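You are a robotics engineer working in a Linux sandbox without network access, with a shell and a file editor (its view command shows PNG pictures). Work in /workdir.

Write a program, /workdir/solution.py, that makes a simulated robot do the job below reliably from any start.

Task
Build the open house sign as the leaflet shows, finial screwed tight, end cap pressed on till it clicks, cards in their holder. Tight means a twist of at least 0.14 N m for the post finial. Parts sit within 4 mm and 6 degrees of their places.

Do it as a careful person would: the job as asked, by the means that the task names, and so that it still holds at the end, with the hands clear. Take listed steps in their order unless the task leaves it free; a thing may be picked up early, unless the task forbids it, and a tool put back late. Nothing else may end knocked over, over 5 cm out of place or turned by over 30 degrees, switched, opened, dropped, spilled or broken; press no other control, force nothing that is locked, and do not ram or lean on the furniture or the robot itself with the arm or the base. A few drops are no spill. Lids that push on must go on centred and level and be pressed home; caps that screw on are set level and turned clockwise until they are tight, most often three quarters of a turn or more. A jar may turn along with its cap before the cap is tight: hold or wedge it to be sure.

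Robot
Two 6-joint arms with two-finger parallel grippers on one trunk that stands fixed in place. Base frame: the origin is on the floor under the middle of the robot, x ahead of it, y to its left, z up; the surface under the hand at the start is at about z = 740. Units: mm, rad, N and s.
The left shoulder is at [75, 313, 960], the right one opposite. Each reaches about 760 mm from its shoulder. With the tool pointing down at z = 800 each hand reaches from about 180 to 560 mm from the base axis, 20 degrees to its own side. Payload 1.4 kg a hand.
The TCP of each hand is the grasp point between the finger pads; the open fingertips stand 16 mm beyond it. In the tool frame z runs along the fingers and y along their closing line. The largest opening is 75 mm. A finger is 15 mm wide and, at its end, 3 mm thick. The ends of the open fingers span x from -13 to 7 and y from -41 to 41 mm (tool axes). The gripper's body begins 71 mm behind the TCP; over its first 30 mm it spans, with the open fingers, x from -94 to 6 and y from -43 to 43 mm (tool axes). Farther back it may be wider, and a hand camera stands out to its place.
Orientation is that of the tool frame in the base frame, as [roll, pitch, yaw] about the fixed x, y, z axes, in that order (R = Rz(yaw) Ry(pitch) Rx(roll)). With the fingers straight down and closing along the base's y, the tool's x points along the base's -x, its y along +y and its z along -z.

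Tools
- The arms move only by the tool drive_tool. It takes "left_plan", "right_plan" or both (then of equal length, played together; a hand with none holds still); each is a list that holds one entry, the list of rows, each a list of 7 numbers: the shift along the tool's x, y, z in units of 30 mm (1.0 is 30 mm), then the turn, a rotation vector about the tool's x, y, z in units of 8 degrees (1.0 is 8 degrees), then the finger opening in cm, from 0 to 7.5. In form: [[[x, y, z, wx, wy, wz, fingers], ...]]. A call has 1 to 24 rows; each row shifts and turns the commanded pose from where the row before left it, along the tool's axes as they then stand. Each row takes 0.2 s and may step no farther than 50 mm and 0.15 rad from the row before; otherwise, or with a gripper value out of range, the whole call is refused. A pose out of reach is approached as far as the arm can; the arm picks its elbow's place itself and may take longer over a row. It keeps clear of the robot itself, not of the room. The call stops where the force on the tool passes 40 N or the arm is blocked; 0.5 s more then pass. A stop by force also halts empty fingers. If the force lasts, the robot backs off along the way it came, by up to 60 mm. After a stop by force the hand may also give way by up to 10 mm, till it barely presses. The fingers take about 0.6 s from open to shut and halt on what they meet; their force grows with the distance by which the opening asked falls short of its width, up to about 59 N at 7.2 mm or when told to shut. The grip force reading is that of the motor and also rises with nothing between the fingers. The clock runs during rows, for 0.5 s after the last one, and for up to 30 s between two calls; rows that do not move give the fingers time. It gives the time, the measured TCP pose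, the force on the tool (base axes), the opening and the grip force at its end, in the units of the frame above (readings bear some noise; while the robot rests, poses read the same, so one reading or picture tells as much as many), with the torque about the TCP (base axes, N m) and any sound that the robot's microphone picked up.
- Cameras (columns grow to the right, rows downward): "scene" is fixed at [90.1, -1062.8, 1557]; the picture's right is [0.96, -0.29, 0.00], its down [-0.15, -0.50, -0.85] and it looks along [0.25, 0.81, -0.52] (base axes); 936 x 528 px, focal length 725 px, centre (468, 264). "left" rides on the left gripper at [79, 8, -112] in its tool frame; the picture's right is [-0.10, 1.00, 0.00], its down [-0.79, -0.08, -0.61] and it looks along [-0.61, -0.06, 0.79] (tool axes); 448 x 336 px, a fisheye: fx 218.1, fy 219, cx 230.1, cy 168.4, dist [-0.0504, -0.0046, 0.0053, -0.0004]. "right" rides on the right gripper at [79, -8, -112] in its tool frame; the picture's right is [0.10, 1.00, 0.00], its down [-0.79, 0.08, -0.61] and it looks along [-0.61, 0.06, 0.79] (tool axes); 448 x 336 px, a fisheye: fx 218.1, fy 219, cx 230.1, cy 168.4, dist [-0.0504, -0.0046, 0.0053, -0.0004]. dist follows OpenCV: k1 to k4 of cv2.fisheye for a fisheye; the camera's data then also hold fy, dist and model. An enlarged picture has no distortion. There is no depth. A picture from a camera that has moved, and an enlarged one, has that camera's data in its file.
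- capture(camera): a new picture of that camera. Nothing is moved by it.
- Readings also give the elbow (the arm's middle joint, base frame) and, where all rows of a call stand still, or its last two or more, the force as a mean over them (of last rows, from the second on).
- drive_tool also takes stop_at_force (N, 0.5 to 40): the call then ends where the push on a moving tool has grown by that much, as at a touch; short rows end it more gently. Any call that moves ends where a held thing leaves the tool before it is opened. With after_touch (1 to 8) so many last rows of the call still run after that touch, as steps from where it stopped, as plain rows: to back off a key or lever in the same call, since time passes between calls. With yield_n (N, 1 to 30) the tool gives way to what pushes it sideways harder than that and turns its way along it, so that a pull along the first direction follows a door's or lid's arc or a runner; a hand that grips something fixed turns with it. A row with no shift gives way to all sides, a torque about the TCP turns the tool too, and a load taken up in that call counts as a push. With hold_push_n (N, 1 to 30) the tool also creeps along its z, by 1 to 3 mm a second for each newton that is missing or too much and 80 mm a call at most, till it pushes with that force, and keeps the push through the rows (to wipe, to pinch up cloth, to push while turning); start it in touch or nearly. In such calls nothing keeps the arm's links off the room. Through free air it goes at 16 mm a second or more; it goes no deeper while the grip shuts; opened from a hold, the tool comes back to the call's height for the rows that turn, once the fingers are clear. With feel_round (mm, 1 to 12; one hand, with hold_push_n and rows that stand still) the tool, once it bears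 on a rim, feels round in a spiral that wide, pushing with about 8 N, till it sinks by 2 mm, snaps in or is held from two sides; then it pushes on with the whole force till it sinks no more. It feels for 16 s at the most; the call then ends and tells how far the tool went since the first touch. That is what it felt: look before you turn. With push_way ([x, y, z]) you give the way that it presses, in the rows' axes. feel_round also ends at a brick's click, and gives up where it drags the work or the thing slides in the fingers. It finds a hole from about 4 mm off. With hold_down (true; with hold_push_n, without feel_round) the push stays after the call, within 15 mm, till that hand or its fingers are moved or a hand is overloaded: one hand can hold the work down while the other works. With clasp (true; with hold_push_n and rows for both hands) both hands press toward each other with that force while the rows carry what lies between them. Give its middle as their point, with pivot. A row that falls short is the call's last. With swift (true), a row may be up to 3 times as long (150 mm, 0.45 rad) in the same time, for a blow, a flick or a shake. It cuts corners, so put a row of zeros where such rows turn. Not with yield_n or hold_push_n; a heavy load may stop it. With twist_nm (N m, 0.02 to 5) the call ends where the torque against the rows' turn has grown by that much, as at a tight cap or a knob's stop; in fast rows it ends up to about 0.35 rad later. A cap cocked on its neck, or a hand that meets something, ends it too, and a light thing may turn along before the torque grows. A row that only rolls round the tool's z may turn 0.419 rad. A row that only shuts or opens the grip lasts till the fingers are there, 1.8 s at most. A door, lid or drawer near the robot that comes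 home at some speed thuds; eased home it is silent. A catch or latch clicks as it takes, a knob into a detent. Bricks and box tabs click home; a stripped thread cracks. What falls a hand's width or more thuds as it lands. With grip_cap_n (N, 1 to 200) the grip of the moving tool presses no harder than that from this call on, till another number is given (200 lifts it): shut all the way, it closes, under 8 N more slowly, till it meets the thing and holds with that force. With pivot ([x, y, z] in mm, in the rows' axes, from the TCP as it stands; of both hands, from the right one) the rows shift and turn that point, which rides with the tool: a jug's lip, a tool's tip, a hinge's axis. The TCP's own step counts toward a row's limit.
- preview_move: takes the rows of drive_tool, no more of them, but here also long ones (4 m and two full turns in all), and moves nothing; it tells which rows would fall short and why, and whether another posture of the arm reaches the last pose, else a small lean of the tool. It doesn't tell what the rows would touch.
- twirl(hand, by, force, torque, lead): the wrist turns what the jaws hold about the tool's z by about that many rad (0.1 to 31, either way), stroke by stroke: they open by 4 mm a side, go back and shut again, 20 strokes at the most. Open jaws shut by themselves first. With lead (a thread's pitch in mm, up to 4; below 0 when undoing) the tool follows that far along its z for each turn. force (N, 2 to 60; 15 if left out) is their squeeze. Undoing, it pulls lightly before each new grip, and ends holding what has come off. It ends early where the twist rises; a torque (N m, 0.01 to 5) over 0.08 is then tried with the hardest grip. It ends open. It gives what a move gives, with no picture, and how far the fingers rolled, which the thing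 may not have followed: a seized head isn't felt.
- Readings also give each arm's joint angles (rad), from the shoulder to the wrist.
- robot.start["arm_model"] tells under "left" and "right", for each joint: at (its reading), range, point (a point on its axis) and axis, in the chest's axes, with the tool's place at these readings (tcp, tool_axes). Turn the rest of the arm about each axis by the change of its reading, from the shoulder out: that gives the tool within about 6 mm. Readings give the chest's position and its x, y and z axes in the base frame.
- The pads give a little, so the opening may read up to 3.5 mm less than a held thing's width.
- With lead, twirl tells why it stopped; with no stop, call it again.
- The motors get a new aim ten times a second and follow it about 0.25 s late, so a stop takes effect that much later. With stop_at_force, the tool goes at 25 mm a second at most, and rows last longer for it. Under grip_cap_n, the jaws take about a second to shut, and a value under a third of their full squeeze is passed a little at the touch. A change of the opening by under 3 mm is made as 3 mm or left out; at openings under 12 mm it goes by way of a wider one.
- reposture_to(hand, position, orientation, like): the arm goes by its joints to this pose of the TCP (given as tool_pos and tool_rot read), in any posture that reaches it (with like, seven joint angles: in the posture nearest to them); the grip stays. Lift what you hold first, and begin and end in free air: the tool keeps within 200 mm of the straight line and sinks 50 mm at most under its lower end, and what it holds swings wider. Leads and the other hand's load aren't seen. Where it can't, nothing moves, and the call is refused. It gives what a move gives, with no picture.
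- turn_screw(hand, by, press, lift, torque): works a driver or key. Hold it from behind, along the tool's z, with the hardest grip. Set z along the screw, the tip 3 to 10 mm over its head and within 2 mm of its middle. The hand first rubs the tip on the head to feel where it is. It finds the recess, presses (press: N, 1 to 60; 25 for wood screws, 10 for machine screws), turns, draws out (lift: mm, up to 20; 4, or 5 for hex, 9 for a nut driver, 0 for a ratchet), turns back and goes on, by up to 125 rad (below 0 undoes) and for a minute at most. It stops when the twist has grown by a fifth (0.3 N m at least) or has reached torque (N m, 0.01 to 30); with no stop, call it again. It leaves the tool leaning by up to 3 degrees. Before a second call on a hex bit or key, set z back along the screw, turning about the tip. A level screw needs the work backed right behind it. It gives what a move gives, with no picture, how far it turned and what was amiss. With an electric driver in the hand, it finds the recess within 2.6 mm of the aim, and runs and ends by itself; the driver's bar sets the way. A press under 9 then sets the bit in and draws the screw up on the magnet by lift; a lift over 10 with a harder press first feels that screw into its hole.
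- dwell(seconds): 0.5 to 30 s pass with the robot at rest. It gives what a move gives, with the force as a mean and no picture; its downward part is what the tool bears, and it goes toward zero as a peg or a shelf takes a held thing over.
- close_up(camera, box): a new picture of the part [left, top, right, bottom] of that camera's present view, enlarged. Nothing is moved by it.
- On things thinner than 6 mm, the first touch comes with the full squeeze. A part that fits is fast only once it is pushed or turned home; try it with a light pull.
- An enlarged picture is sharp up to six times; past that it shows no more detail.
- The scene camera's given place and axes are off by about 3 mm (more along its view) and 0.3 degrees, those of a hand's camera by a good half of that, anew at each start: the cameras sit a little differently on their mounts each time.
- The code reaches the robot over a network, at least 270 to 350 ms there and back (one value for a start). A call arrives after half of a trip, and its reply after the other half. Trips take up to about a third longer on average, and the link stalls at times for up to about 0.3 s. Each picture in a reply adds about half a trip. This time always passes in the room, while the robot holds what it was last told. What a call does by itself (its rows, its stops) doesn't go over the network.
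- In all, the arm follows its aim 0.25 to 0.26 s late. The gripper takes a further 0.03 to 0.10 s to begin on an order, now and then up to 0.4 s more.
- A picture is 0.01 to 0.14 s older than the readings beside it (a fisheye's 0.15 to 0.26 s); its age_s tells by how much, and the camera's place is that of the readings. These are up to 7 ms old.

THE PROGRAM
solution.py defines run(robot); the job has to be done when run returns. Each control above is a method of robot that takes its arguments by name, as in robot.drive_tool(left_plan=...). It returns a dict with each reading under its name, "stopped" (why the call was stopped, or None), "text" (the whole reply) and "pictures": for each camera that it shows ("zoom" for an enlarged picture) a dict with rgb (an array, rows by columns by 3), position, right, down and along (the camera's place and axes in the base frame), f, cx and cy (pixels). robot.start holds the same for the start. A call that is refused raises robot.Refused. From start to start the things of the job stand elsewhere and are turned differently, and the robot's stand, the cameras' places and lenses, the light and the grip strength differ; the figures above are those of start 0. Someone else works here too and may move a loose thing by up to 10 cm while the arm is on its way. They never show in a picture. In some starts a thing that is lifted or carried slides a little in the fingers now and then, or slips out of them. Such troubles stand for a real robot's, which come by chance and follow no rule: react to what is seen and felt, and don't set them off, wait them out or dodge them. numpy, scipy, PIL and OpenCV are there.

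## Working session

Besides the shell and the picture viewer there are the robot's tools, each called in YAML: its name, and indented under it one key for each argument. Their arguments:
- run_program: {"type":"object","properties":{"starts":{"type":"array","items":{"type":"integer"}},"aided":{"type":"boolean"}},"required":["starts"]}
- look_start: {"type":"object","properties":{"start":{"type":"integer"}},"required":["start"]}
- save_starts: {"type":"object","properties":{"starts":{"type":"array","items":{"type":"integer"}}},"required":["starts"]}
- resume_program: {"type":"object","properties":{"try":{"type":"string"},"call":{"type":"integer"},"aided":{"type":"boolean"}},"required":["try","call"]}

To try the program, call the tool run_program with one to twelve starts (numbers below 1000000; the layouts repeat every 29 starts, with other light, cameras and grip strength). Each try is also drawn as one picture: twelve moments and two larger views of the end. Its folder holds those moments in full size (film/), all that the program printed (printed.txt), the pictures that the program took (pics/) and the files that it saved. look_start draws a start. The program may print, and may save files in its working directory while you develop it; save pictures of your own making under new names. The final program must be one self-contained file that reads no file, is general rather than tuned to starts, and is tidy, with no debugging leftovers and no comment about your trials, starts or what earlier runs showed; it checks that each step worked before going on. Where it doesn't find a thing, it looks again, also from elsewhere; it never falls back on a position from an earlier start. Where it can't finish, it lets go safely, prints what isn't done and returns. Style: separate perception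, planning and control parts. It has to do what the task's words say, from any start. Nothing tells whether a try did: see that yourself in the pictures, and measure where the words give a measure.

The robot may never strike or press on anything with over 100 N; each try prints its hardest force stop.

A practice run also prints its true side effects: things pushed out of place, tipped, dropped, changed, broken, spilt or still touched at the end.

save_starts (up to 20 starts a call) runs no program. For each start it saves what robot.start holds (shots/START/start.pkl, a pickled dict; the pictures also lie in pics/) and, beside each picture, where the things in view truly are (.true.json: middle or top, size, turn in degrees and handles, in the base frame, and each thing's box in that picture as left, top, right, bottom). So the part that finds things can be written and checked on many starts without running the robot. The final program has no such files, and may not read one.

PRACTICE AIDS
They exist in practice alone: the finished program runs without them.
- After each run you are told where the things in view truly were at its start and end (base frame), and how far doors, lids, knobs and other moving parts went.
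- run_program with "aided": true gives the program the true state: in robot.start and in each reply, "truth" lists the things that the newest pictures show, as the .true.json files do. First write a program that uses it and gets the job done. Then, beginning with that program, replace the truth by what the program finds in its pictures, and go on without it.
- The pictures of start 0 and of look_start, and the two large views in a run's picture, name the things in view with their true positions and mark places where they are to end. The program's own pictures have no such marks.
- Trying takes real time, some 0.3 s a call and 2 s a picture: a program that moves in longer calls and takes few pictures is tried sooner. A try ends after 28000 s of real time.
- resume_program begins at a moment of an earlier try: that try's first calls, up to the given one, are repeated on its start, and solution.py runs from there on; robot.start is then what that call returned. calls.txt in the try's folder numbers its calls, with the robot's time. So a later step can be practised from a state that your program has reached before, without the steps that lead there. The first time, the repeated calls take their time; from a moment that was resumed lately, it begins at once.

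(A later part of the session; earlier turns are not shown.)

```bash
cd /workdir && cat src/60_hands.py src/20_kin.py
```

```text
# ======================================================================================
# Control: moving the arms
# ======================================================================================

class Trouble(Exception):
    """A step did not go as it should; the text says how."""


class Hands:
    """Drives the soft arms by joint angles, making up for their friction and droop from the readings."""

    FRICTION = np.array([0.8, 3.2, 1.5, 6.5, 6.5, 7.5]) / 1000  # how far each joint trails its aim

    def __init__(self, robot, belief):
        self.robot, self.belief, self.reply = robot, belief, robot.start
        self.drawn = {side: Kinematics(side, robot.start) for side in SIDES}
        self.aim, self.opening = dict(belief.q), dict.fromkeys(SIDES, WIDEST)
        self.droop = {side: np.zeros(6) for side in SIDES}
        self.clicked = False  # something has been heard to click home, and not to come off since

    def call(self, control, **arguments):
        try:
            self.reply = control(**arguments)
        except self.robot.Refused as refusal:
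            raise Trouble(f"a move was refused: {refusal}") from None
        for sound in re.findall("click|snap|pop", " ".join(re.findall("heard: .*", self.reply["text"]))):
            self.clicked = sound != "pop"
        self.belief.read(self.reply)

    def renew_aim(self, side):
        """Commands the present pose outright, so that the aim from which rows count is known."""
        self.aim[side] = self.within_limits(side, self.belief.q[side] + self.droop[side])
        tool = self.drawn[side].tool(self.aim[side])
        self.call(self.robot.reposture_to, hand=side, position=tool[:3, 3].tolist(),
                  orientation=Rotation.from_matrix(tool[:3, :3]).as_euler("xyz").tolist(),
                  like=list(map(float, self.reply[f"{side}_joint angles"])))

    def within_limits(self, side, q):
        return np.clip(q, self.drawn[side].low + (0.01, 0.01, -0.05, 0.01, 0.01, 0.01), self.drawn[side].high - 0.01)

    def drive(self, aims, pace=1.0, **options):
        """Leads each named hand through its joint aims, in rows of at most pace times the longest allowed.

        A move with a twist stop may end early; the reason is then given back.
        """
        tracks = {side: np.vstack([self.aim[side], self.within_limits(side, np.array(q))]) for side, q in aims.items()}
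        knots = np.arange(len(next(iter(tracks.values()))), dtype=float)

        def rows_at(side, times):
            tools = self.drawn[side].tool(np.stack([np.interp(times, knots, q) for q in tracks[side].T], 1))
            steps = inv(tools[:-1]) @ tools[1:]
            return np.c_[steps[:, :3, 3] / 30, rotvec(steps[:, :3, :3]) / (8 * DEG),
                         np.full(len(steps), self.opening[side] / 10)]

        fine = np.linspace(0, knots[-1], 8 * len(knots) - 7)
        sizes = np.max([np.maximum(norm(rows[:, :3]) / 1.45, norm(rows[:, 3:6]) / 0.95)
                        for rows in (rows_at(side, fine) for side in tracks)], 0)
        counts = np.maximum(np.ceil(8 * sizes.reshape(-1, 8).max(1) / pace), 1)
        times = np.concatenate([[0], *(k + np.arange(1, count + 1) / count for k, count in enumerate(counts))])
        for first in range(0, len(times) - 1, 24):
            plans = {f"{side}_plan": [rows_at(side, times[first:first + 25]).tolist()] for side in tracks}
            self.call(self.robot.drive_tool, **plans, **options)
            if why := self.reply["stopped"]:
                for side in tracks:
                    self.renew_aim(side)
                if "twist_nm" in options and "passed its limit" not in why:
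                    return why
                raise Trouble(f"a move was stopped: {why}")
        self.aim.update({side: track[-1] for side, track in tracks.items()})
        return ""

    def joints_for(self, side, tools):
        q, room = self.belief.arms[side].solve(tools @ inv(self.belief.local[side]))
        if np.min(room) < -0.12:
            raise Trouble(f"the {side} hand can't reach that far")
        return q

    def lead(self, side, step):
        """How far the aim must lie beyond the joints while they make a step."""
        return self.droop[side] + np.clip(step, -self.FRICTION, self.FRICTION)

    def go(self, side, waypoints, pace=1.0, learning=0.4):
        """Goes through joint waypoints in free air, and learns the droop from where it arrives."""
        aims = waypoints + self.lead(side, np.diff([self.belief.q[side], *waypoints], axis=0))
        self.drive({side: [*aims, aims[-1]]}, pace)
        if self.lags(side) and norm(self.reply[f"{side}_contact_force"]) < 12:
            self.renew_aim(side)
            self.drive({side: [aims[-1]] * 2}, 0.3)
        self.check_free(side)
        self.droop[side] = np.clip(self.droop[side] + learning * (waypoints[-1] - self.belief.q[side]), -0.03, 0.03)

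    def lags(self, side):
        lag = difference(*self.drawn[side].tool([self.aim[side] - self.droop[side], self.belief.q[side]]))
        lag[2] -= np.clip(lag[2], 0, 6)  # an outstretched arm sags
        if norm(lag[:3]) > 7 or norm(lag[3:]) > 3 * DEG: trace("LAG", lag / (1, 1, 1, DEG, DEG, DEG), self.belief.q[side], self.reply[f"{side}_contact_force"])
        return norm(lag[:3]) > 11 or norm(lag[3:]) > 4 * DEG

    def check_free(self, side):
        """Gives way at once if something has held the hand back."""
        if self.lags(side):
            self.relax(side)
            raise Trouble(f"the {side} hand met something")

    def relax(self, *sides):
        self.drive({side: np.linspace(self.aim[side], self.belief.q[side] + self.droop[side], 4)[1:] for side in sides})

    def reach(self, side, tool, step=12.0):
        """Goes straight to a true tool pose."""
        start = self.belief[side]
        count = int(norm(difference(tool, start) * (1, 1, 1, 150, 150, 150)) / step) + 1
        self.go(side, self.joints_for(side, np.array([between(start, tool, k / count) for k in range(1, count + 1)])))

    def bends(self, side, point):
        """How far the aims must lie beyond the joints for each newton (along x, y and z) pressed with at a point."""
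        return (self.belief.arms[side].jacobian(self.belief.q[side], point)[:3] / Kinematics.STIFFNESS).T

    def grip(self, side, opening, force=200):
        self.opening[side] = float(np.clip(opening, 0, WIDEST))
        self.drive({side: [self.aim[side]] * 3}, grip_cap_n=force)
        return self.belief.gap[side]


class Glide:
    """Leads a hand, or the part in it, along a straight way, on which pose_at gives its pose for each depth.

    While the joints keep turning the same way their lag stays the same, so that one of its points,
    the nose, can be steered finely by small shifts of the aim.
    """

    CATCH = 2.5  # a leading corner is set about this deep into the mouth

    def __init__(self, hands, side, name, pose_at, nose=(0, 0, 0)):
        self.hands, self.belief, self.side, self.name, self.pose_at = hands, hands.belief, side, name, pose_at
        self.nose, self.askew, self.bias, self.steps = np.array(nose, float), pose(), np.zeros(6), 0
        self.part, self.asked = PARTS.get(name), self.depth

    @property
    def way(self):
        return (self.pose_at(1) - self.pose_at(0))[:3, 3]

    @property
    def point(self):
        return apply(self.belief[self.name], self.nose)

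    def miss(self, depth):
        return self.point - apply(self.pose_at(depth) @ self.askew, self.nose)

    @property
    def depth(self):
        return self.miss(0) @ self.way

    @property
    def aside(self):
        return norm(self.miss(self.depth))

    def joints(self, depth, askew):
        wanted = self.pose_at(depth) @ askew
        wanted = shifted(turned(wanted, self.bias[3:], apply(wanted, self.nose)), self.bias[:3])
        return self.hands.joints_for(self.side, wanted @ self.belief.relative(self.side, self.name)[0])

    def aims(self, depths):
        ahead = np.where(np.diff([self.asked, *depths]) < 0, -10, 10)
        here, there = (np.array([self.joints(depth, self.askew) for depth in each]) for each in (depths, depths + ahead))
        self.asked = depths[-1]
        return here + self.hands.lead(self.side, there - here)

    def stations(self, depth, step):
        return np.linspace(self.asked, depth, int(abs(depth - self.asked) / step) + 3)[1:]

    def steer_to(self, depth):
        """Goes on through free air, and learns from where the nose arrives."""
        self.hands.drive({self.side: self.aims(self.stations(depth, 8))})
        self.hands.check_free(self.side)
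        turn = difference(self.belief[self.name], self.pose_at(depth) @ self.askew)[3:]
        trace("steer", depth, self.miss(depth), turn / DEG)
        self.steps += 1
        self.bias -= max(0.7 - 0.1 * self.steps, 0.4) * np.r_[self.miss(depth), turn * (norm(turn) > 0.8 * DEG)]
        if norm(self.bias[:3]) > 14:
            self.relax()
            raise Trouble(f"something holds the {self.side} hand off its way")

    def home_in(self, depth, within, tries=4):
        for _ in range(tries):
            self.steer_to(depth)
            if self.aside < within:
                break

    def sideways(self, out, mm, newtons, twist=0.0):
        """A change of the aims that makes a nose slide over a face, by a distance and against a drag, and turn on it."""
        jacobian = self.belief.arms[self.side].jacobian(self.belief.q[self.side], self.point)
        give, sink = self.compliance @ out, self.compliance @ self.way
        shift = mm * out + newtons * (give - sink * (give @ self.way) / (sink @ self.way))
        return np.linalg.solve(jacobian, np.r_[shift, twist * self.way])

    def push(self, newtons):
        return self.hands.bends(self.side, self.point) @ self.way * newtons

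    @property
    def compliance(self):
        return self.belief.arms[self.side].compliance(self.belief.q[self.side], self.point)

    def press_to(self, depth, force=0.0, wiggle=0.0):
        """Goes on in touch and ends pushing with a force; a wiggle circles and twists about the way meanwhile."""
        aims = self.aims(np.r_[self.stations(depth, 3), [depth] * (12 if wiggle else 1)])
        count, out = len(aims), unit(np.cross(self.way, (1, 2, 3)))
        aims += np.minimum(np.arange(1, count + 1) / 3, 1)[:, None] * self.push(force)
        twist = 0 if self.part is None or self.part.round else 0.5 / norm(self.part.corner)
        for k in range(1, count - 1) if wiggle else ():
            size = wiggle * min(k / (count - 6), 1)
            aims[k] += self.sideways(rot(self.way * k * 1.2) @ out, size, 0.3 * size, twist * np.sin(0.75 * (count - 1 - k)))
        self.hands.drive({self.side: aims})
        trace("press", depth, force, wiggle, "->", self.depth, self.miss(self.depth), difference(self.belief[self.name], self.pose_at(depth))[3:] / DEG, self.hands.reply[f"{self.side}_contact_force"])
        return self.depth

    def corners(self):
        """The corners of the nose, first those in which a shove also bears it down."""
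        bearing, reach = np.linalg.solve(self.compliance, self.way) @ self.pose_at(0)[:3, :3], np.array(self.part.corner)
        return sorted(np.unique(corners(-reach, reach), axis=0), key=lambda corner: -self.inset(corner) @ bearing)

    def inset(self, corner):
        return np.sign(-corner if self.part.hollow else corner) * self.part.inset

    def leaning(self, corner):
        """The part's own motion by which a corner of its nose leads and points into the mouth."""
        slopes = np.clip(self.CATCH / np.maximum(2 * np.abs(corner) - self.part.inset, 1), 3.5 * DEG, 14 * DEG)
        tilt = np.cross(np.sign(corner) * slopes, self.way @ self.pose_at(0)[:3, :3])
        return shifted(turned(pose(), tilt, self.nose + corner), -self.inset(corner))

    def line_up(self, depth, askew):
        self.asked, self.askew = depth, askew
        self.hands.go(self.side, [self.joints(depth, askew)], pace=0.3, learning=0)

    def edge_in(self, corner, depth):
        """Sets the leading corner in, slides it into the mouth's corner, rights the part there and goes on to a depth."""
        home, push = shifted(self.askew, self.inset(corner)), self.push(1)
        half = turned(pose(), rotvec(home[:3, :3]) / 2, self.nose + corner)
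        shove = self.sideways(self.pose_at(0)[:3, :3] @ np.sign(self.inset(corner)), 2.3, 0.6)
        stages = ((1.5, self.askew, 0, 0, 3), (2.5, self.askew, 0, 0.7, 2), (2.5, home, 1, 0.9, 7), (5, half, 1, 1.5, 4),
                  (6, pose(), 0.5, 1.5, 4), (depth, pose(), 0, 2, 3))
        aims, last = [self.hands.aim[self.side]], self.joints(self.asked, self.askew)
        for self.asked, self.askew, aside, ahead, rows in stages:
            q = self.joints(self.asked, self.askew) + aside * shove
            aims += list(np.linspace(aims[-1], q + self.hands.lead(self.side, 3 * (q - last)) + ahead * push, rows + 1)[1:])
            last = q
        self.hands.drive({self.side: aims[1:]})
        trace("edge", corner, "->", self.depth, self.miss(self.depth))

    def back_to(self, depth):
        self.relax()
        self.hands.drive({self.side: self.aims(self.stations(depth, 4))})

    def relax(self):
        self.asked = self.depth
        self.hands.relax(self.side)


# ======================================================================================
# Models: the robot
# ======================================================================================

SIDES = ("left", "right")
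OTHER = dict(zip(SIDES, SIDES[::-1]))
WIDEST = 75.0
FINGERTIP = 16.0
CAMERA_SPOT = (79, 0, -112)


def boxes(*ends):
    shape = Shape()
    for low, high in ends:
        shape.solid(corners(low, high), ANY)
    return shape


def make_finger(side):
    """A finger of the shut gripper, in the tool's frame."""
    def cut(z, x_low, x_high, y_low, y_high):
        return [(x, side * y, z) for x in (x_low, x_high) for y in (y_low, y_high)]

    cuts = [cut(FINGERTIP, -5, 6, 0, 3), cut(-8, -28, 6.5, 0, 6.5), cut(-44, -70, 7, 0, 20), cut(-55, -96, 7, 0, 25),
            cut(-74, -96, 8, 0, 26)]
    finger = Shape()
    for near, far in zip(cuts, cuts[1:]):
        finger.solid(np.array(near + far, float), BLACK)
    return finger


FINGERS = {side: make_finger(side) for side in (-1, 1)}
PALM = boxes(((-94, -48, -92), (11, 48, -68)), ((-74, -30, -200), (-14, 30, -90)))
CAMERA_BOOM = boxes(((-14, -12, -135), (80, 12, -118)), ((76, -21, -138), (104, 21, -106)))
LIMBS = {
    1: boxes(((-42, -45, -60), (42, 45, 305))),
    2: boxes(((-40, -45, -40), (60, 45, 90)), ((40, -35, 28), (278, 35, 92))),
    3: boxes(((-32, -42, -32), (45, 42, 70)), ((36, -42, -25), (112, 42, 100))),
}
STAND = (boxes(((-140, -490, 835), (130, 490, 900)), ((-110, -55, 0), (60, 55, 1500)), ((-110, -90, 1500), (220, 90, 1900))),
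         pose())


def axis_turns(axis, angles):
    i, j = (axis + 1) % 3, (axis + 2) % 3
    out = np.zeros(np.shape(angles) + (3, 3))
    out[..., axis, axis] = 1
    out[..., i, i] = out[..., j, j] = np.cos(angles)
    out[..., j, i] = np.sin(angles)
    out[..., i, j] = -out[..., j, i]
    return out


def hand_bodies(tool, gap, boom=True):
    fingers = [(finger, tool @ pose(side * gap / 2 * Y)) for side, finger in FINGERS.items()]
    return fingers + [(PALM, tool)] + [(CAMERA_BOOM, tool)] * boom


class Kinematics:
    """One arm. Its six angles are zero with the upper arm upright and the tool pointing ahead.

    flaws says how the arm differs from its drawing: the offsets of the six joints, the twist of
    its foot, and how far joints 2 to 5 sag for each N m. With no flaws it is the arm as read.
    """

    AXES = (2, 1, 1, 1, 2, 0)
    LINKS = np.array([[0, 0, 0], [20, 0, 0], [0, 0, 264], [245, 0, 60], [74, 0, 0], [0, 0, 0]], float)
    TOOL = pose((166.3, 0, -44), rot(Y * np.pi / 2))
    WEIGHTS = ((1, 14.4, (0, 0, 132)), (2, 9.6, (122, 0, 54)), (3, 4.6, (58, 0, 54)), (4, 3.9, (0, 0, 0)),
               (5, 5.4, (75, 0, 0)))
    STIFFNESS = np.array([400, 400, 400, 17, 17, 17]) * 1000  # N mm for each rad
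    READ_ZERO = np.array([0, 0, np.pi / 2, 0, np.pi / 2, 0])
    READ_INDEX = [0, 1, 3, 4, 5, 6]
    LEAST_FOLD = 0.2

    def __init__(self, side, start):
        model = start["arm_model"][side]
        mirror = -1 if side == "left" else 1
        self.origin = np.array(start["chest position"]) + np.array(model["point"][0]) * (1, 1, 0)
        self.signs = np.array([mirror, 1, 1, 1, -mirror, mirror])
        ends = self.angles(np.transpose(model["range"]))
        self.low, self.high = ends.min(0), ends.max(0)
        self.straight = -np.arctan2(self.LINKS[3, 0], self.LINKS[3, 2])
        self.low[2] = self.straight + self.LEAST_FOLD
        self.flaws = np.zeros(16)

    def angles(self, readings):
        return (np.array(readings)[..., self.READ_INDEX] - self.READ_ZERO) * self.signs

    def foot(self):
        return pose(self.origin) @ screw(self.flaws[6:12])

    def chain(self, angles):
        frame, out = self.foot(), []
        for j, axis in enumerate(self.AXES):
            frame = frame @ pose(self.LINKS[j], axis_turns(axis, angles[..., j]))
            out.append(frame)
        return out + [frame @ self.TOOL]

    def loads(self, q):
        """The torques (N m) that the arm's weight puts on its joints."""
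        frames, torques = self.chain(q), np.zeros(q.shape)
        for link, weight, at in self.WEIGHTS:
            centre = (frames[link] @ pose(at))[..., :3, 3]
            for j in range(1, min(link, 4) + 1):
                lever, axis = centre - frames[j][..., :3, 3], frames[j][..., :3, self.AXES[j]]
                torques[..., j] += weight / 1000 * (lever[..., 0] * axis[..., 1] - lever[..., 1] * axis[..., 0])
        return torques

    def play(self, q):
        """How far the joints truly are from their readings."""
        return self.flaws[:6] + self.loads(q) * np.r_[0, self.flaws[12:], 0] if self.flaws.any() else 0.0

    def frames(self, q):
        """The frames of the six links and of the tool."""
        q = np.asarray(q, float)
        return self.chain(q + self.play(q))

    def tool(self, q):
        return self.frames(q)[-1]

    def bodies(self, q, gap, boom=True):
        frames = self.frames(q)
        return [(shape, frames[link]) for link, shape in LIMBS.items()] + hand_bodies(frames[-1], gap, boom)

    def jacobian(self, q, point=None):
        """The tool's twist (shift of a point or the TCP, then turn) for a unit turn of each joint."""
        frames = self.frames(q)
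        point = frames[-1][..., :3, 3] if point is None else point
        return np.stack([np.concatenate([np.cross(f[..., :3, a], point - f[..., :3, 3]), f[..., :3, a]], -1)
                         for f, a in zip(frames, self.AXES)], -1)

    def compliance(self, q, point):
        """How far a point that moves with the tool gives way for each newton."""
        levers = self.jacobian(q, point)[..., :3, :]
        return levers / self.STIFFNESS @ np.swapaxes(levers, -1, -2)

    def solve(self, tool):
        """Joint angles for tool poses, and the room left to the nearest limit (below 0: out of reach)."""
        wrist = inv(self.foot()) @ tool @ inv(self.TOOL)
        at = wrist[..., :3, 3]
        yaw = np.arctan2(at[..., 1], at[..., 0])
        axes = axis_turns(2, -yaw) @ wrist[..., :3, :3]
        pitch = np.arctan2(-axes[..., 2, 0], axes[..., 0, 0])
        bend = np.arcsin(np.clip(axes[..., 1, 0], -1, 1))
        roll = np.arctan2(-axes[..., 1, 2], axes[..., 1, 1])
        out = np.hypot(at[..., 0], at[..., 1]) - self.LINKS[1, 0] - self.LINKS[4, 0] * np.cos(pitch)
        up = at[..., 2] + self.LINKS[4, 0] * np.sin(pitch)
        upper, fore = self.LINKS[2, 2], norm(self.LINKS[3])
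        cosine = (out ** 2 + up ** 2 - upper ** 2 - fore ** 2) / (2 * upper * fore)
        fold = np.arccos(np.clip(cosine, -1, 1))
        shoulder = np.arctan2(out, up) - np.arctan2(fore * np.sin(fold), upper + fore * np.cos(fold))
        elbow = fold + self.straight
        angles = np.stack([yaw, shoulder, elbow, wrap(pitch - shoulder - elbow), bend, roll], -1)
        q = angles - self.play(angles - self.play(angles))
        room = np.minimum(q - self.low, self.high - q).min(-1)
        return q, np.minimum(room, np.where(cosine < 1, np.inf, 1 - self.LEAST_FOLD - cosine))
```

```bash
cd /workdir && cat src/55_grasp.py
```

```text
# ======================================================================================
# Planning: grasps, and the way of a part from where it lies to its seat
# ======================================================================================

APPROACH = 40.0   # the hand comes up to a grasp, and leaves it, along its fingers from this far
LIFT = 25.0       # a part is lifted off, and set down from, this high
STANDOFF = 15.0   # a part is lined up this far before its first touch
RUN_UP = 8.0      # and a shoving fingertip this far
OPEN_TO_TAKE, OPEN_TO_LEAVE = 14.0, 9.0


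@dataclass
class Grasps:
    """Tool poses in a part's frame, each with the part's width between the fingers and a cost."""

    tools: np.ndarray
    widths: np.ndarray
    costs: np.ndarray

    def __getitem__(self, which):
        which = np.atleast_1d(which)
        return Grasps(self.tools[which], self.widths[which], self.costs[which])

    def __len__(self):
        return len(self.tools)

    def repeated(self, turns):
        return Grasps((turns[:, None] @ self.tools).reshape(-1, 4, 4), np.tile(self.widths, len(turns)),
                      np.tile(self.costs, len(turns)))

    def choice(self, more_costs, count):
        """Indices of up to so many cheap and unlike grasps."""
        costs, chosen = self.costs + more_costs, []
        while len(chosen) < count and np.isfinite(costs).any():
            chosen.append(costs.argmin())
            unlike = (self.tools - self.tools[chosen[-1]]) / (0.4, 0.4, 0.4, 25)
            costs = costs + 2 * np.exp(-(unlike ** 2).sum((1, 2)))
            costs[chosen[-1]] = np.inf
        return np.array(chosen, int)


@dataclass
class Move:
    """What is to be done next with a part: 'take', 'shove', 'place', 'hand over' or 'set down'."""

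    kind: str
    cost: float
    part: np.ndarray = None  # the part's pose
    side: str = None         # the hand that takes it
    grasp: Grasps = None
    gap: float = None
    tool: np.ndarray = None  # of a shove: the tool's pose at the first touch, and its step from there
    step: np.ndarray = None


@functools.cache
def grasps_of(name):
    part, rows = PARTS[name], []
    space = Space([(part.shape, pose())])
    for middle, line, width, cost in part.pinches:
        across = np.cross(line, Y if line[0] else X)
        for side, depth in itertools.product((1, -1), (0, 5, 9)):
            along = rot(np.arange(0, 360, 10)[:, None] * DEG * line) @ across
            axes = np.stack(np.broadcast_arrays(np.cross(side * line, along), side * line, along), -1)
            tools = pose(middle - depth * along, axes)
            rows += [(tool, width, cost + (depth / 8) ** 2)
                     for tool in tools[space.of_hand(tools, width + OPEN_TO_TAKE) > 0]]
    return Grasps(*map(np.array, zip(*rows)))


def reach_cost(room):
    return np.where(room > 0, 6 * np.exp(-np.abs(room) / 0.1), np.inf)


def sweep_costs(arm, space, widths, stations, slack=0.0):
    """The costs of passing stations, each (array of tool poses, opening beyond the width); inf if barred."""
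    shape = stations[0][0].shape[:-2]
    widths = np.broadcast_to(widths, shape).ravel()
    alive, room, clear, last = np.arange(len(widths)), np.inf, AMPLE, None
    for tools, extra in stations:
        tools = tools.reshape(-1, 4, 4)[alive]
        q, room_here = arm.solve(tools)
        room = np.minimum(room, room_here) * (1 if last is None else np.abs(q - last).max(1) < 1.2)
        clear = np.where(room > 0, clear, -1.0)
        for width in np.unique(widths[alive]):
            which = (clear > 0) & (widths[alive] == width)
            clear[which] = np.minimum(clear[which], space.of_hand(tools[which], min(width + extra, WIDEST)) + slack)
        clear[clear > 0] = np.minimum(clear[clear > 0], space.of_limbs(arm.frames(q[clear > 0])) + slack)
        alive, room, last, clear = (values[clear > 0] for values in (alive, room, q, clear))
    costs = np.full(len(widths), np.inf)
    swaying = np.min([space.of_hand(tools.reshape(-1, 4, 4)[alive], 20, 0.17) for tools, _ in stations[::3]], 0)
    costs[alive] = reach_cost(room) + 4 * np.exp(-clear / 2) + 0.25 * np.maximum(-swaying, 0)
    return costs.reshape(shape)


def strain_costs(arm, tools, way):
    """Grows with the levers at which a push along a way acts on the soft wrist joints."""
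    frames = arm.frames(arm.solve(tools)[0])
    levers = [dot(np.cross((tools - frames[j])[..., :3, 3], way), frames[j][..., :3, arm.AXES[j]]) for j in (3, 4, 5)]
    return norm(np.stack(levers, -1)) / 20


def wedge_costs(arm, tools, point, way):
    """Grows with the sideways force that the arm's bending makes of a drag at a point; it may jam a sliding part."""
    force = np.linalg.inv(arm.compliance(arm.solve(tools)[0], point) + 0.15 * np.eye(3)) @ way
    return 6 * (norm(np.cross(force, way)) / (force @ way)) ** 2


def plan_hold(name, arms, scenes, more_costs, slack=0.0):
    """The grasp of a part on the sign that suits all scenes (poses of things); more_costs rates grasps for an arm."""
    grasps, moves = grasps_of(name).repeated(PARTS[name].turns[:None if PARTS[name].round else 1]), [Move("take", np.inf)]
    for side, arm in arms.items():
        costs = more_costs(arm, grasps)
        for poses in scenes:
            stations = [(poses[name] @ grasps.tools @ pose(-step * Z), OPEN_TO_TAKE) for step in (0, APPROACH / 2, APPROACH)]
            costs = costs + sweep_costs(arm, Space(surroundings(poses, name)), grasps.widths, stations, slack)
        k = costs.argmin()
        moves.append(Move("take", costs[k], scenes[0][name], side, grasps[k], grasps.widths[k] + OPEN_TO_TAKE))
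    return cheapest(moves)


def plan_brace(arms, poses, point, way):
    """The grasp of the post that best takes up a push."""
    def strain(arm, grasps):
        tools = poses["post"] @ grasps.tools
        return strain_costs(arm, tools, way) + norm(np.cross(tools[:, :3, 3] - point, way)) / 12

    return plan_hold("post", arms, [poses], strain)


def plan_regrasp(name, arms, poses):
    """The grasp by which a part that is near its seat is best brought home."""
    def strain(arm, grasps):
        return grasps.costs + (name == "cap") * strain_costs(arm, poses[name] @ grasps.tools, way)

    host = poses[PARTS[name].host]
    way = host[:3, :3] @ PARTS[name].way
    home = shifted(poses[name], way * (way @ (host @ PARTS[name].seat - poses[name])[:3, 3]))
    return plan_hold(name, arms, [poses, {**poses, name: home}], strain, slack=1.5)


def plan_stroke(name, arms, poses):
    """The grasp from which a hand can turn an upright round part farthest clockwise, and that angle."""
    grasps, step, best = grasps_of(name), 10 * DEG, (Move("take", np.inf), 0.0)
    grasps = grasps[grasps.costs < 1.5]
    parts = poses[name] @ pose(axes=axis_turns(2, -step * np.arange(36)))
    tools = parts[:, None] @ grasps.tools
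    for side, arm in arms.items():
        stations = [(tools @ pose(-back * Z), OPEN_TO_TAKE) for back in (0, APPROACH)]
        costs, q = sweep_costs(arm, Space(surroundings(poses, name)), grasps.widths, stations), arm.solve(tools)[0]
        costs[np.abs(q - np.roll(q, 1, 0)).max(-1) > 0.4] = np.inf
        for count in range(1, 16):
            costs = np.maximum(costs, np.roll(costs, -1, 0))
            total = costs + 2 * grasps.costs + 40 / count
            at, k = np.unravel_index(total.argmin(), total.shape)
            if total[at, k] < best[0].cost:
                best = Move("take", total[at, k], parts[at], side, grasps[k], grasps.widths[k] + OPEN_TO_TAKE), count * step
    return best


class Routes:
    """The ways by which the hands can bring one part to its seat, among things at given poses."""

    CHANGE_COST = 6.0
    TRIED = 40

    def __init__(self, name, arms, poses, crowd=(), slack=0.0):
        """The part is not set down among the crowd; slack is taken off the usual margins."""
        self.name, self.part, self.arms, self.poses, self.slack = name, PARTS[name], arms, poses, slack
        self.space = Space(surroundings(poses, name))
        self.neighbours = Space([thing for thing in (*surroundings(poses, name), *crowd) if thing is not TABLE])
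        self.onward = functools.cache(self.onward)
        self.depots = functools.cache(self.depots)

    def taking(self, side, grasps, parts, slack=0.0):
        """The costs (poses by grasps) of taking the part from, or setting it down at, given poses."""
        tools = parts[..., None, :, :] @ grasps.tools
        stations = [(tools, OPEN_TO_TAKE), (tools @ pose(-APPROACH * Z), OPEN_TO_TAKE), (shifted(tools, LIFT * Z), 0)]
        return sweep_costs(self.arms[side], self.space, grasps.widths, stations, self.slack + slack)

    def takes(self, side, skewed):
        """For each grasp, the best move that takes the part from where it is.

        In a skewed grasp the fingers come askew, and the part turns into line as they shut. Only at a
        thin wall may they lean far.
        """
        grasps, at = grasps_of(self.name), self.poses[self.name]
        middle = apply(at, self.part.shape.middle)
        outward = np.cross(unit((middle - self.arms[side].origin) * (1, 1, 0)), Z)
        in_rack = apply(at, self.part.shape.vertices)[:, 2].min() > TABLE_TOP + 2.5
        skews = [(0, 0)]
        if skewed and (in_rack or self.part.round):
            skews += [(0, 4)] if in_rack else [(0, 8), (0, 16)]
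        elif skewed:
            skews = [*itertools.product((0, -15, 15, -30, 30, -42, 42), (0, 8)), (0, 20), (0, 30), (0, 40)]
        moves = [Move("take", np.inf)] * len(grasps)
        for yaw, lean in skews:
            parts = turned(turned(at, yaw * DEG * Z, middle), lean * DEG * outward, middle) @ self.part.turns
            tools = parts[:, None] @ grasps.tools
            tools[..., :3, 3] += (((at @ self.part.turns)[:, None] @ grasps.tools - tools) @ (0, 0, lean / 4, 1))[..., :3]
            extra = OPEN_TO_TAKE + abs(yaw) + (lean if lean < 20 else 6)
            stations = [(tools, extra), (tools @ pose(-APPROACH * Z), extra), (shifted(tools, LIFT * Z), extra)]
            space = Space(surroundings(self.poses)) if yaw else self.space
            costs = sweep_costs(self.arms[side], space, grasps.widths, stations, self.slack) + abs(yaw) / 6 + lean / 3
            costs[:, (grasps.widths > 6) & (lean >= 20)] = np.inf
            for k, turn in enumerate(costs.argmin(0)):
                if costs[turn, k] < moves[k].cost:
                    moves[k] = Move("take", costs[turn, k], tools[turn, k] @ inv(grasps.tools[k]), side, grasps[k],
                                    min(grasps.widths[k] + extra, WIDEST))
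        return moves

    def places(self, side, grasps, slack=0.0):
        host = self.poses[self.part.host]
        back = -host[:3, :3] @ self.part.way
        seats = host @ self.part.seat @ self.part.turns
        tools = shifted(seats, self.part.spare * back)[:, None] @ grasps.tools
        way_in = np.linspace(self.part.travel + STANDOFF - self.part.spare, 0, 2 + int(self.part.travel / 40))
        stations = [(shifted(tools, step * back), 0) for step in way_in]
        stations += [(tools @ pose(-step * Z), OPEN_TO_LEAVE) for step in (0, APPROACH / 3, APPROACH)]
        costs = sweep_costs(self.arms[side], self.space, grasps.widths, stations, self.slack + slack)
        if back[2] > 0.9:  # the hand's own camera should look down into the mouth
            sights = (tools @ (*CAMERA_SPOT, 1))[..., :3] - apply(seats[0], self.part.noses[0])
            costs += 8 * np.maximum(0.35 - unit(sights)[..., 2], 0)
        if self.name == "cap":
            costs += strain_costs(self.arms[side], tools, back)
        if self.name == "panel":
            costs += wedge_costs(self.arms[side], tools, apply(seats[0], self.part.noses[0]), back)
        return [Move("place", costs[turn, k], seats[turn]) for k, turn in enumerate(costs.argmin(0))]

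    def hand_overs(self, side, grasps, changes):
        other = OTHER[side]
        takers = self.onward(other, changes)
        takers = takers[takers.choice(0, self.TRIED)]
        random = np.random.default_rng(0)
        parts = pose(random.uniform((330, -90, 900), (440, 90, 1080), (900, 3)),
                     Rotation.random(900, random).as_matrix()) @ pose(-self.part.shape.middle)
        parts = parts[self.space.clearance(parts, part_skin(self.name)) >= AMPLE]

        def meeting_costs(hand, held):
            tools = parts[:, None] @ held.tools
            stations = [(tools @ pose(-step * Z), 2 * OPEN_TO_TAKE) for step in (0, APPROACH)]
            return sweep_costs(self.arms[hand], self.space, held.widths, stations, -15)

        giving, taking, moves = meeting_costs(side, grasps), meeting_costs(other, takers) + takers.costs, []
        for k, tool in enumerate(grasps.tools):
            giver = Space(hand_bodies(tool, grasps.widths[k]) + hand_bodies(tool, grasps.widths[k] + OPEN_TO_TAKE)[:2])
            clear = np.full(len(takers), AMPLE)
            for width, extra in itertools.product(np.unique(takers.widths), (0, OPEN_TO_TAKE)):
                which = takers.widths == width
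                clear[which] = np.minimum(clear[which], giver.of_hand(takers.tools[which], min(width + extra, WIDEST)))
            costs = giving[:, k, None] + taking + np.where(clear > 2, 6 * np.exp(-np.abs(clear) / 5), np.inf)
            moves.append(self.first_free_meeting(side, grasps[k], takers, parts, costs))
        return moves

    def first_free_meeting(self, side, grasp, takers, parts, costs):
        """The cheapest of the meetings (poses by takers) at which the two arms keep clear of each other."""
        giver, taker = self.arms[side], self.arms[OTHER[side]]
        for at, k in zip(*np.unravel_index(np.argsort(costs, axis=None)[:6], costs.shape)):
            if np.isfinite(costs[at, k]):
                bodies = giver.bodies(giver.solve(parts[at] @ grasp.tools[0])[0], grasp.widths[0])
                q = taker.solve(parts[at] @ takers.tools[k:k + 1])[0]
                if min(Space(bodies).of_limbs(taker.frames(q))[0],
                       Space(bodies[:len(LIMBS)]).of_arm(taker, q, WIDEST)[0]) > 10:
                    return Move("hand over", costs[at, k] + self.CHANGE_COST, parts[at], OTHER[side], takers[k],
                                min(takers.widths[k] + OPEN_TO_TAKE, WIDEST))
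        return Move("hand over", np.inf)

    def free_poses(self, lying):
        """Slides and turns of a pose to the roomiest spots of the table, and the room there."""
        nearest = max(260, self.poses["base"][0, 3] - 190)
        spots = np.array([(x, y, 0) for x in np.arange(nearest, nearest + 200, 25) for y in range(-300, 301, 25)])
        spots = spots[np.abs(spots[:, 1] - self.poses["base"][1, 3]) < 400]
        parts = pose(spots[:, None], rot(np.arange(0, 360, 20)[:, None] * DEG * Z)) @ lying
        clear = self.neighbours.clearance(parts.reshape(-1, 4, 4), part_skin(self.name), 20.0).reshape(parts.shape[:2])
        merit, chosen = np.median(clear, 1) - 0.06 * norm(spots - (340, 0, 0)), []
        for _ in range(6):
            chosen.append(merit.argmax())
            merit[norm(spots - spots[chosen[-1]]) < 70] = -np.inf
        return parts[chosen][clear[chosen] > 0], clear[chosen][clear[chosen] > 0]

    def forms(self, grasps, rest):
        """Those equal forms of grasps that keep the hand off the table at a resting part, and the grasp of each."""
        forms = grasps.repeated(self.part.turns[:1 if abs(rest[2, 2]) > 0.99 else None])
        free = np.flatnonzero(Space([TABLE]).of_hand(resting(self.name, rest) @ forms.tools, 40) > -self.slack - 2)
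        return forms[free], free % len(grasps)

    def depots(self, way, changes):
        """Free poses on the table in one of the part's rests, each with the cost of getting from there to the seat."""
        rest = self.part.rests[way]
        parts, clear = self.free_poses(resting(self.name, rest))
        costs = np.full(len(parts), np.inf)
        for side in SIDES:
            takers = self.forms(self.onward(side, changes), rest)[0]
            takers = takers[Space([TABLE]).of_hand(resting(self.name, rest) @ takers.tools, 40) > 0.5]
            takers = takers[takers.choice(0, self.TRIED)]
            costs = np.minimum(costs, (self.taking(side, takers, parts) + takers.costs).min(1, initial=np.inf))
        costs += self.part.steady[way] + 2 - 2 * clear / AMPLE
        return parts[np.isfinite(costs)], costs[np.isfinite(costs)]

    def set_downs_at(self, side, grasps, rest, parts, onward, slack):
        (forms, owners), moves = self.forms(grasps, rest), [Move("set down", np.inf)] * len(grasps)
        costs = self.taking(side, forms, parts, slack).T + onward + self.CHANGE_COST
        for tool, k, row in zip(forms.tools, owners, costs):
            if row.min(initial=np.inf) < moves[k].cost:
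                moves[k] = Move("set down", row.min(), parts[row.argmin()] @ tool @ inv(grasps.tools[k]))
        return moves

    def set_downs(self, side, grasps, changes, slack=0.0):
        options = [self.set_downs_at(side, grasps, self.part.rests[way], *self.depots(way, changes), slack)
                   for way in range(len(self.part.steady))]
        return [cheapest(moves) for moves in zip(*options)]

    def any_set_down(self, side, grasp):
        """A move that lays the part anywhere on the table, if need be with the fingers straight down."""
        for rest in (*self.part.rests[bool(self.part.footing):], INVERTED @ grasp.tools[0, :3, :3].T):
            move = self.set_downs_at(side, grasp, rest, self.free_poses(resting(self.name, rest))[0], 0, 2.0)[0]
            if np.isfinite(move.cost):
                break
        return move

    def from_hand(self, side, grasps, changes, slack=0.0):
        """For each grasp, the best next move, with at most so many changes of grasp to come."""
        options = [self.places(side, grasps, slack)]
        if changes and len(grasps) and not self.part.round:
            options.append(self.hand_overs(side, grasps, changes - 1))
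        if changes and len(grasps) and self.part.steady:
            options.append(self.set_downs(side, grasps, changes - 1, slack))
        return [cheapest(moves) for moves in zip(*options)]

    def onward(self, side, changes):
        """The grasps from which a hand gets the part to its seat, with their whole costs."""
        grasps = grasps_of(self.name)
        if changes:
            grasps = grasps[grasps.choice(0, 2 * self.TRIED)]
        costs = grasps.costs + [move.cost for move in self.from_hand(side, grasps, changes)]
        return Grasps(grasps.tools, grasps.widths, costs)[np.isfinite(costs)]

    def best_take(self, sequel, skewed, count=None):
        """The best move that takes the part up; sequel gives the moves that would follow grasps."""
        grasps, moves = grasps_of(self.name), [Move("take", np.inf)]
        for side in SIDES:
            takes = self.takes(side, skewed)
            costs = np.array([move.cost for move in takes])
            chosen = grasps.choice(costs, count) if count else np.flatnonzero(np.isfinite(costs))
            if len(chosen):
                moves += [replace(takes[k], cost=costs[k] + grasps.costs[k] + then.cost)
                          for k, then in zip(chosen, sequel(side, grasps[chosen]))]
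        return cheapest(moves)

    def pushed(self, spot, step):
        """Where the part comes to lie when a fingertip shoves one spot of it by a step."""
        at, gyration = self.poses[self.name], 0.62 * self.part.shape.radius
        for k in range(10):
            middle = apply(at, self.part.shape.middle)
            lever = np.cross(Z, spot + k * step / 10 - middle) / gyration
            slide = np.linalg.solve(np.eye(3) + np.outer(lever, lever), step / 10)
            at = shifted(turned(at, lever @ slide / gyration * Z, middle), slide)
        return at

    def shoves(self):
        """Moves by which shut fingers may shove the lying part along, low down on its sides."""
        at, whole = self.poses[self.name], Space(surroundings(self.poses))
        points = apply(at, self.part.shape.vertices)
        ahead = unit(min(at[:3, :3].T, key=lambda axis: abs(axis[2])) * (1, 1, 0))
        for quarter, share, length in itertools.product(range(4), (0.12, 0.5, 0.88), (20, 40)):
            way = rot(quarter * np.pi / 2 * Z) @ ahead
            axes = np.c_[way, np.cross(way, Z), -Z]
            low, high = (points @ axes).min(0), (points @ axes).max(0)
            spot = axes @ (low[0], low[1] + share * (high[1] - low[1]), high[2] - min(6, (high[2] - low[2]) / 2))
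            leans = np.array([axes @ rot(yaw * DEG * Z) @ rot(lean * DEG * Y) @ rot(roll * DEG * Z) for yaw in range(-150, 181, 30)
                              for lean in (0, 20, 35, 50) for roll in (0, 90, -90)])
            tips = corners((-5, -3, FINGERTIP), (6, 3, FINGERTIP)) @ np.swapaxes(leans, 1, 2) @ axes
            tools = pose(spot - np.c_[tips[..., 0].max(1), tips[..., 1].mean(1), tips[..., 2].max(1)] @ axes.T, leans)
            starts = shifted(tools, -RUN_UP * way)
            for side, arm in self.arms.items():
                costs = (sweep_costs(arm, whole, 0, [(starts, 0), (shifted(starts, APPROACH * Z), 0)])
                         + sweep_costs(arm, self.space, 0, [(starts, 0), (shifted(tools, length * way), 0)]))
                if np.isfinite(costs).any():
                    yield Move("shove", costs.min(), self.pushed(spot, length * way), side, tool=tools[costs.argmin()], step=length * way)

    def best_shove(self):
        """The shove after which the part is best taken."""
        moves = [Move("shove", np.inf)]
        for move in self.shoves():
            if self.neighbours.clearance(move.part[None], part_skin(self.name))[0] > 2:
                then = Routes(self.name, self.arms, {**self.poses, self.name: move.part})
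                moves.append(replace(move, cost=move.cost / 3 + cheapest(then.takes(move.side, True)).cost))
        return cheapest(moves)

    def first_move(self):
        best = Move("take", np.inf)
        for changes, skewed, enough in ((0, False, 7), (0, True, 10), (1, False, 15), (1, True, 22), (2, True, 0)):
            take = self.best_take(functools.partial(self.from_hand, changes=changes), skewed, changes and self.TRIED)
            best = cheapest([best, take])
            if best.cost < enough:
                break
        return best

    def next_move(self, side, grasp):
        best = Move("place", np.inf)
        for changes in range(3):
            best = cheapest([best, *self.from_hand(side, grasp, changes, slack=2.0)])
            if best.cost < 8 + 14 * changes:
                break
        return best


def cheapest(moves):
    return min(moves, key=lambda move: move.cost)


# ======================================================================================
# Planning: looking ahead to later steps
# ======================================================================================

STEPS = ("post", "arm", "peg", "panel", "cap", "rider", "finial", "holder", "cards")


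class Staging(Routes):
    """The ways to bring a part to a spot from which later routes lead on."""

    def __init__(self, later, poses):
        super().__init__(later.name, later.arms, poses, slack=later.slack)
        self.depots = later.depots

    def from_hand(self, side, grasps, changes, slack=0.0):
        return self.set_downs(side, grasps, changes // 2, slack)

    def first_move(self):
        return self.best_take(functools.partial(self.from_hand, changes=0), True, self.TRIED)


def foreseen(poses, base, name):
    """Where things will be when a part's turn comes, with the base at a given pose."""
    poses = {**poses, "base": base}
    for earlier in STEPS[:STEPS.index(name)]:
        poses[earlier] = poses[PARTS[earlier].host] @ PARTS[earlier].seat
    return poses


def in_way_of_base(poses, goal):
    """The things that the base would meet on its way to a goal, once post and arm are on it."""
    track = np.array([between(poses["base"], goal, share) for share in (0, 0.5, 1)])
    gaps = {name: Space([(PARTS[name].shape, at)]).clearance(track, part_skin("base")) for name, at in poses.items()}
    return {name for name, gap in gaps.items() if gap.min() < min(10, gap[0] - 1)} - {"base", "post", "arm"}


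def plan_base(arms, poses):
    """A pose of the base, close to where it is, at which the hands reach all the later seats."""
    def seat_costs(base):
        routes = (Routes(name, arms, foreseen(fixtures, base, name)) for name in ("peg", "panel", "rider", "holder", "cards"))
        return np.array([min(each.onward(side, 0).costs.min(initial=40) for side in SIDES) for each in routes])

    def option(pull, yaw):
        for aside in (0, -12, 12):
            goal = nudged(poses["base"], np.r_[-pull, aside, 0, 0, 0, yaw * DEG])
            if not (met := in_way_of_base(poses, goal)) & {*fixtures, *RACK_SLOTS}:
                return goal, seat_costs(goal).sum() + 5 * len(met) + pull / 20 + abs(yaw) / 6
        return None, 200

    fixtures = {name: at for name, at in poses.items() if not PARTS[name].host}
    present = seat_costs(poses["base"])
    if present.max() < 9.5:
        return poses["base"]
    goals, costs = zip(*(option(pull, yaw) for pull in (0, 21, 42) for yaw in range(-18, 7, 3)))
    costs = ndimage.convolve1d(np.reshape(costs, (3, -1)), (0.2, 0.6, 0.2), mode="nearest")
    return goals[costs.argmin()] if costs.min() < min(present.sum(), 120) else poses["base"]


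def plan_slide(arms, poses, goal):
    """The grasp, low on the post, by which the base is best slid to a goal."""
    scenes = [foreseen(poses, base, "peg") for base in (poses["base"], goal)]
    return plan_hold("post", arms, scenes, lambda arm, grasps: grasps.tools[:, 2, 3] / 10)
```

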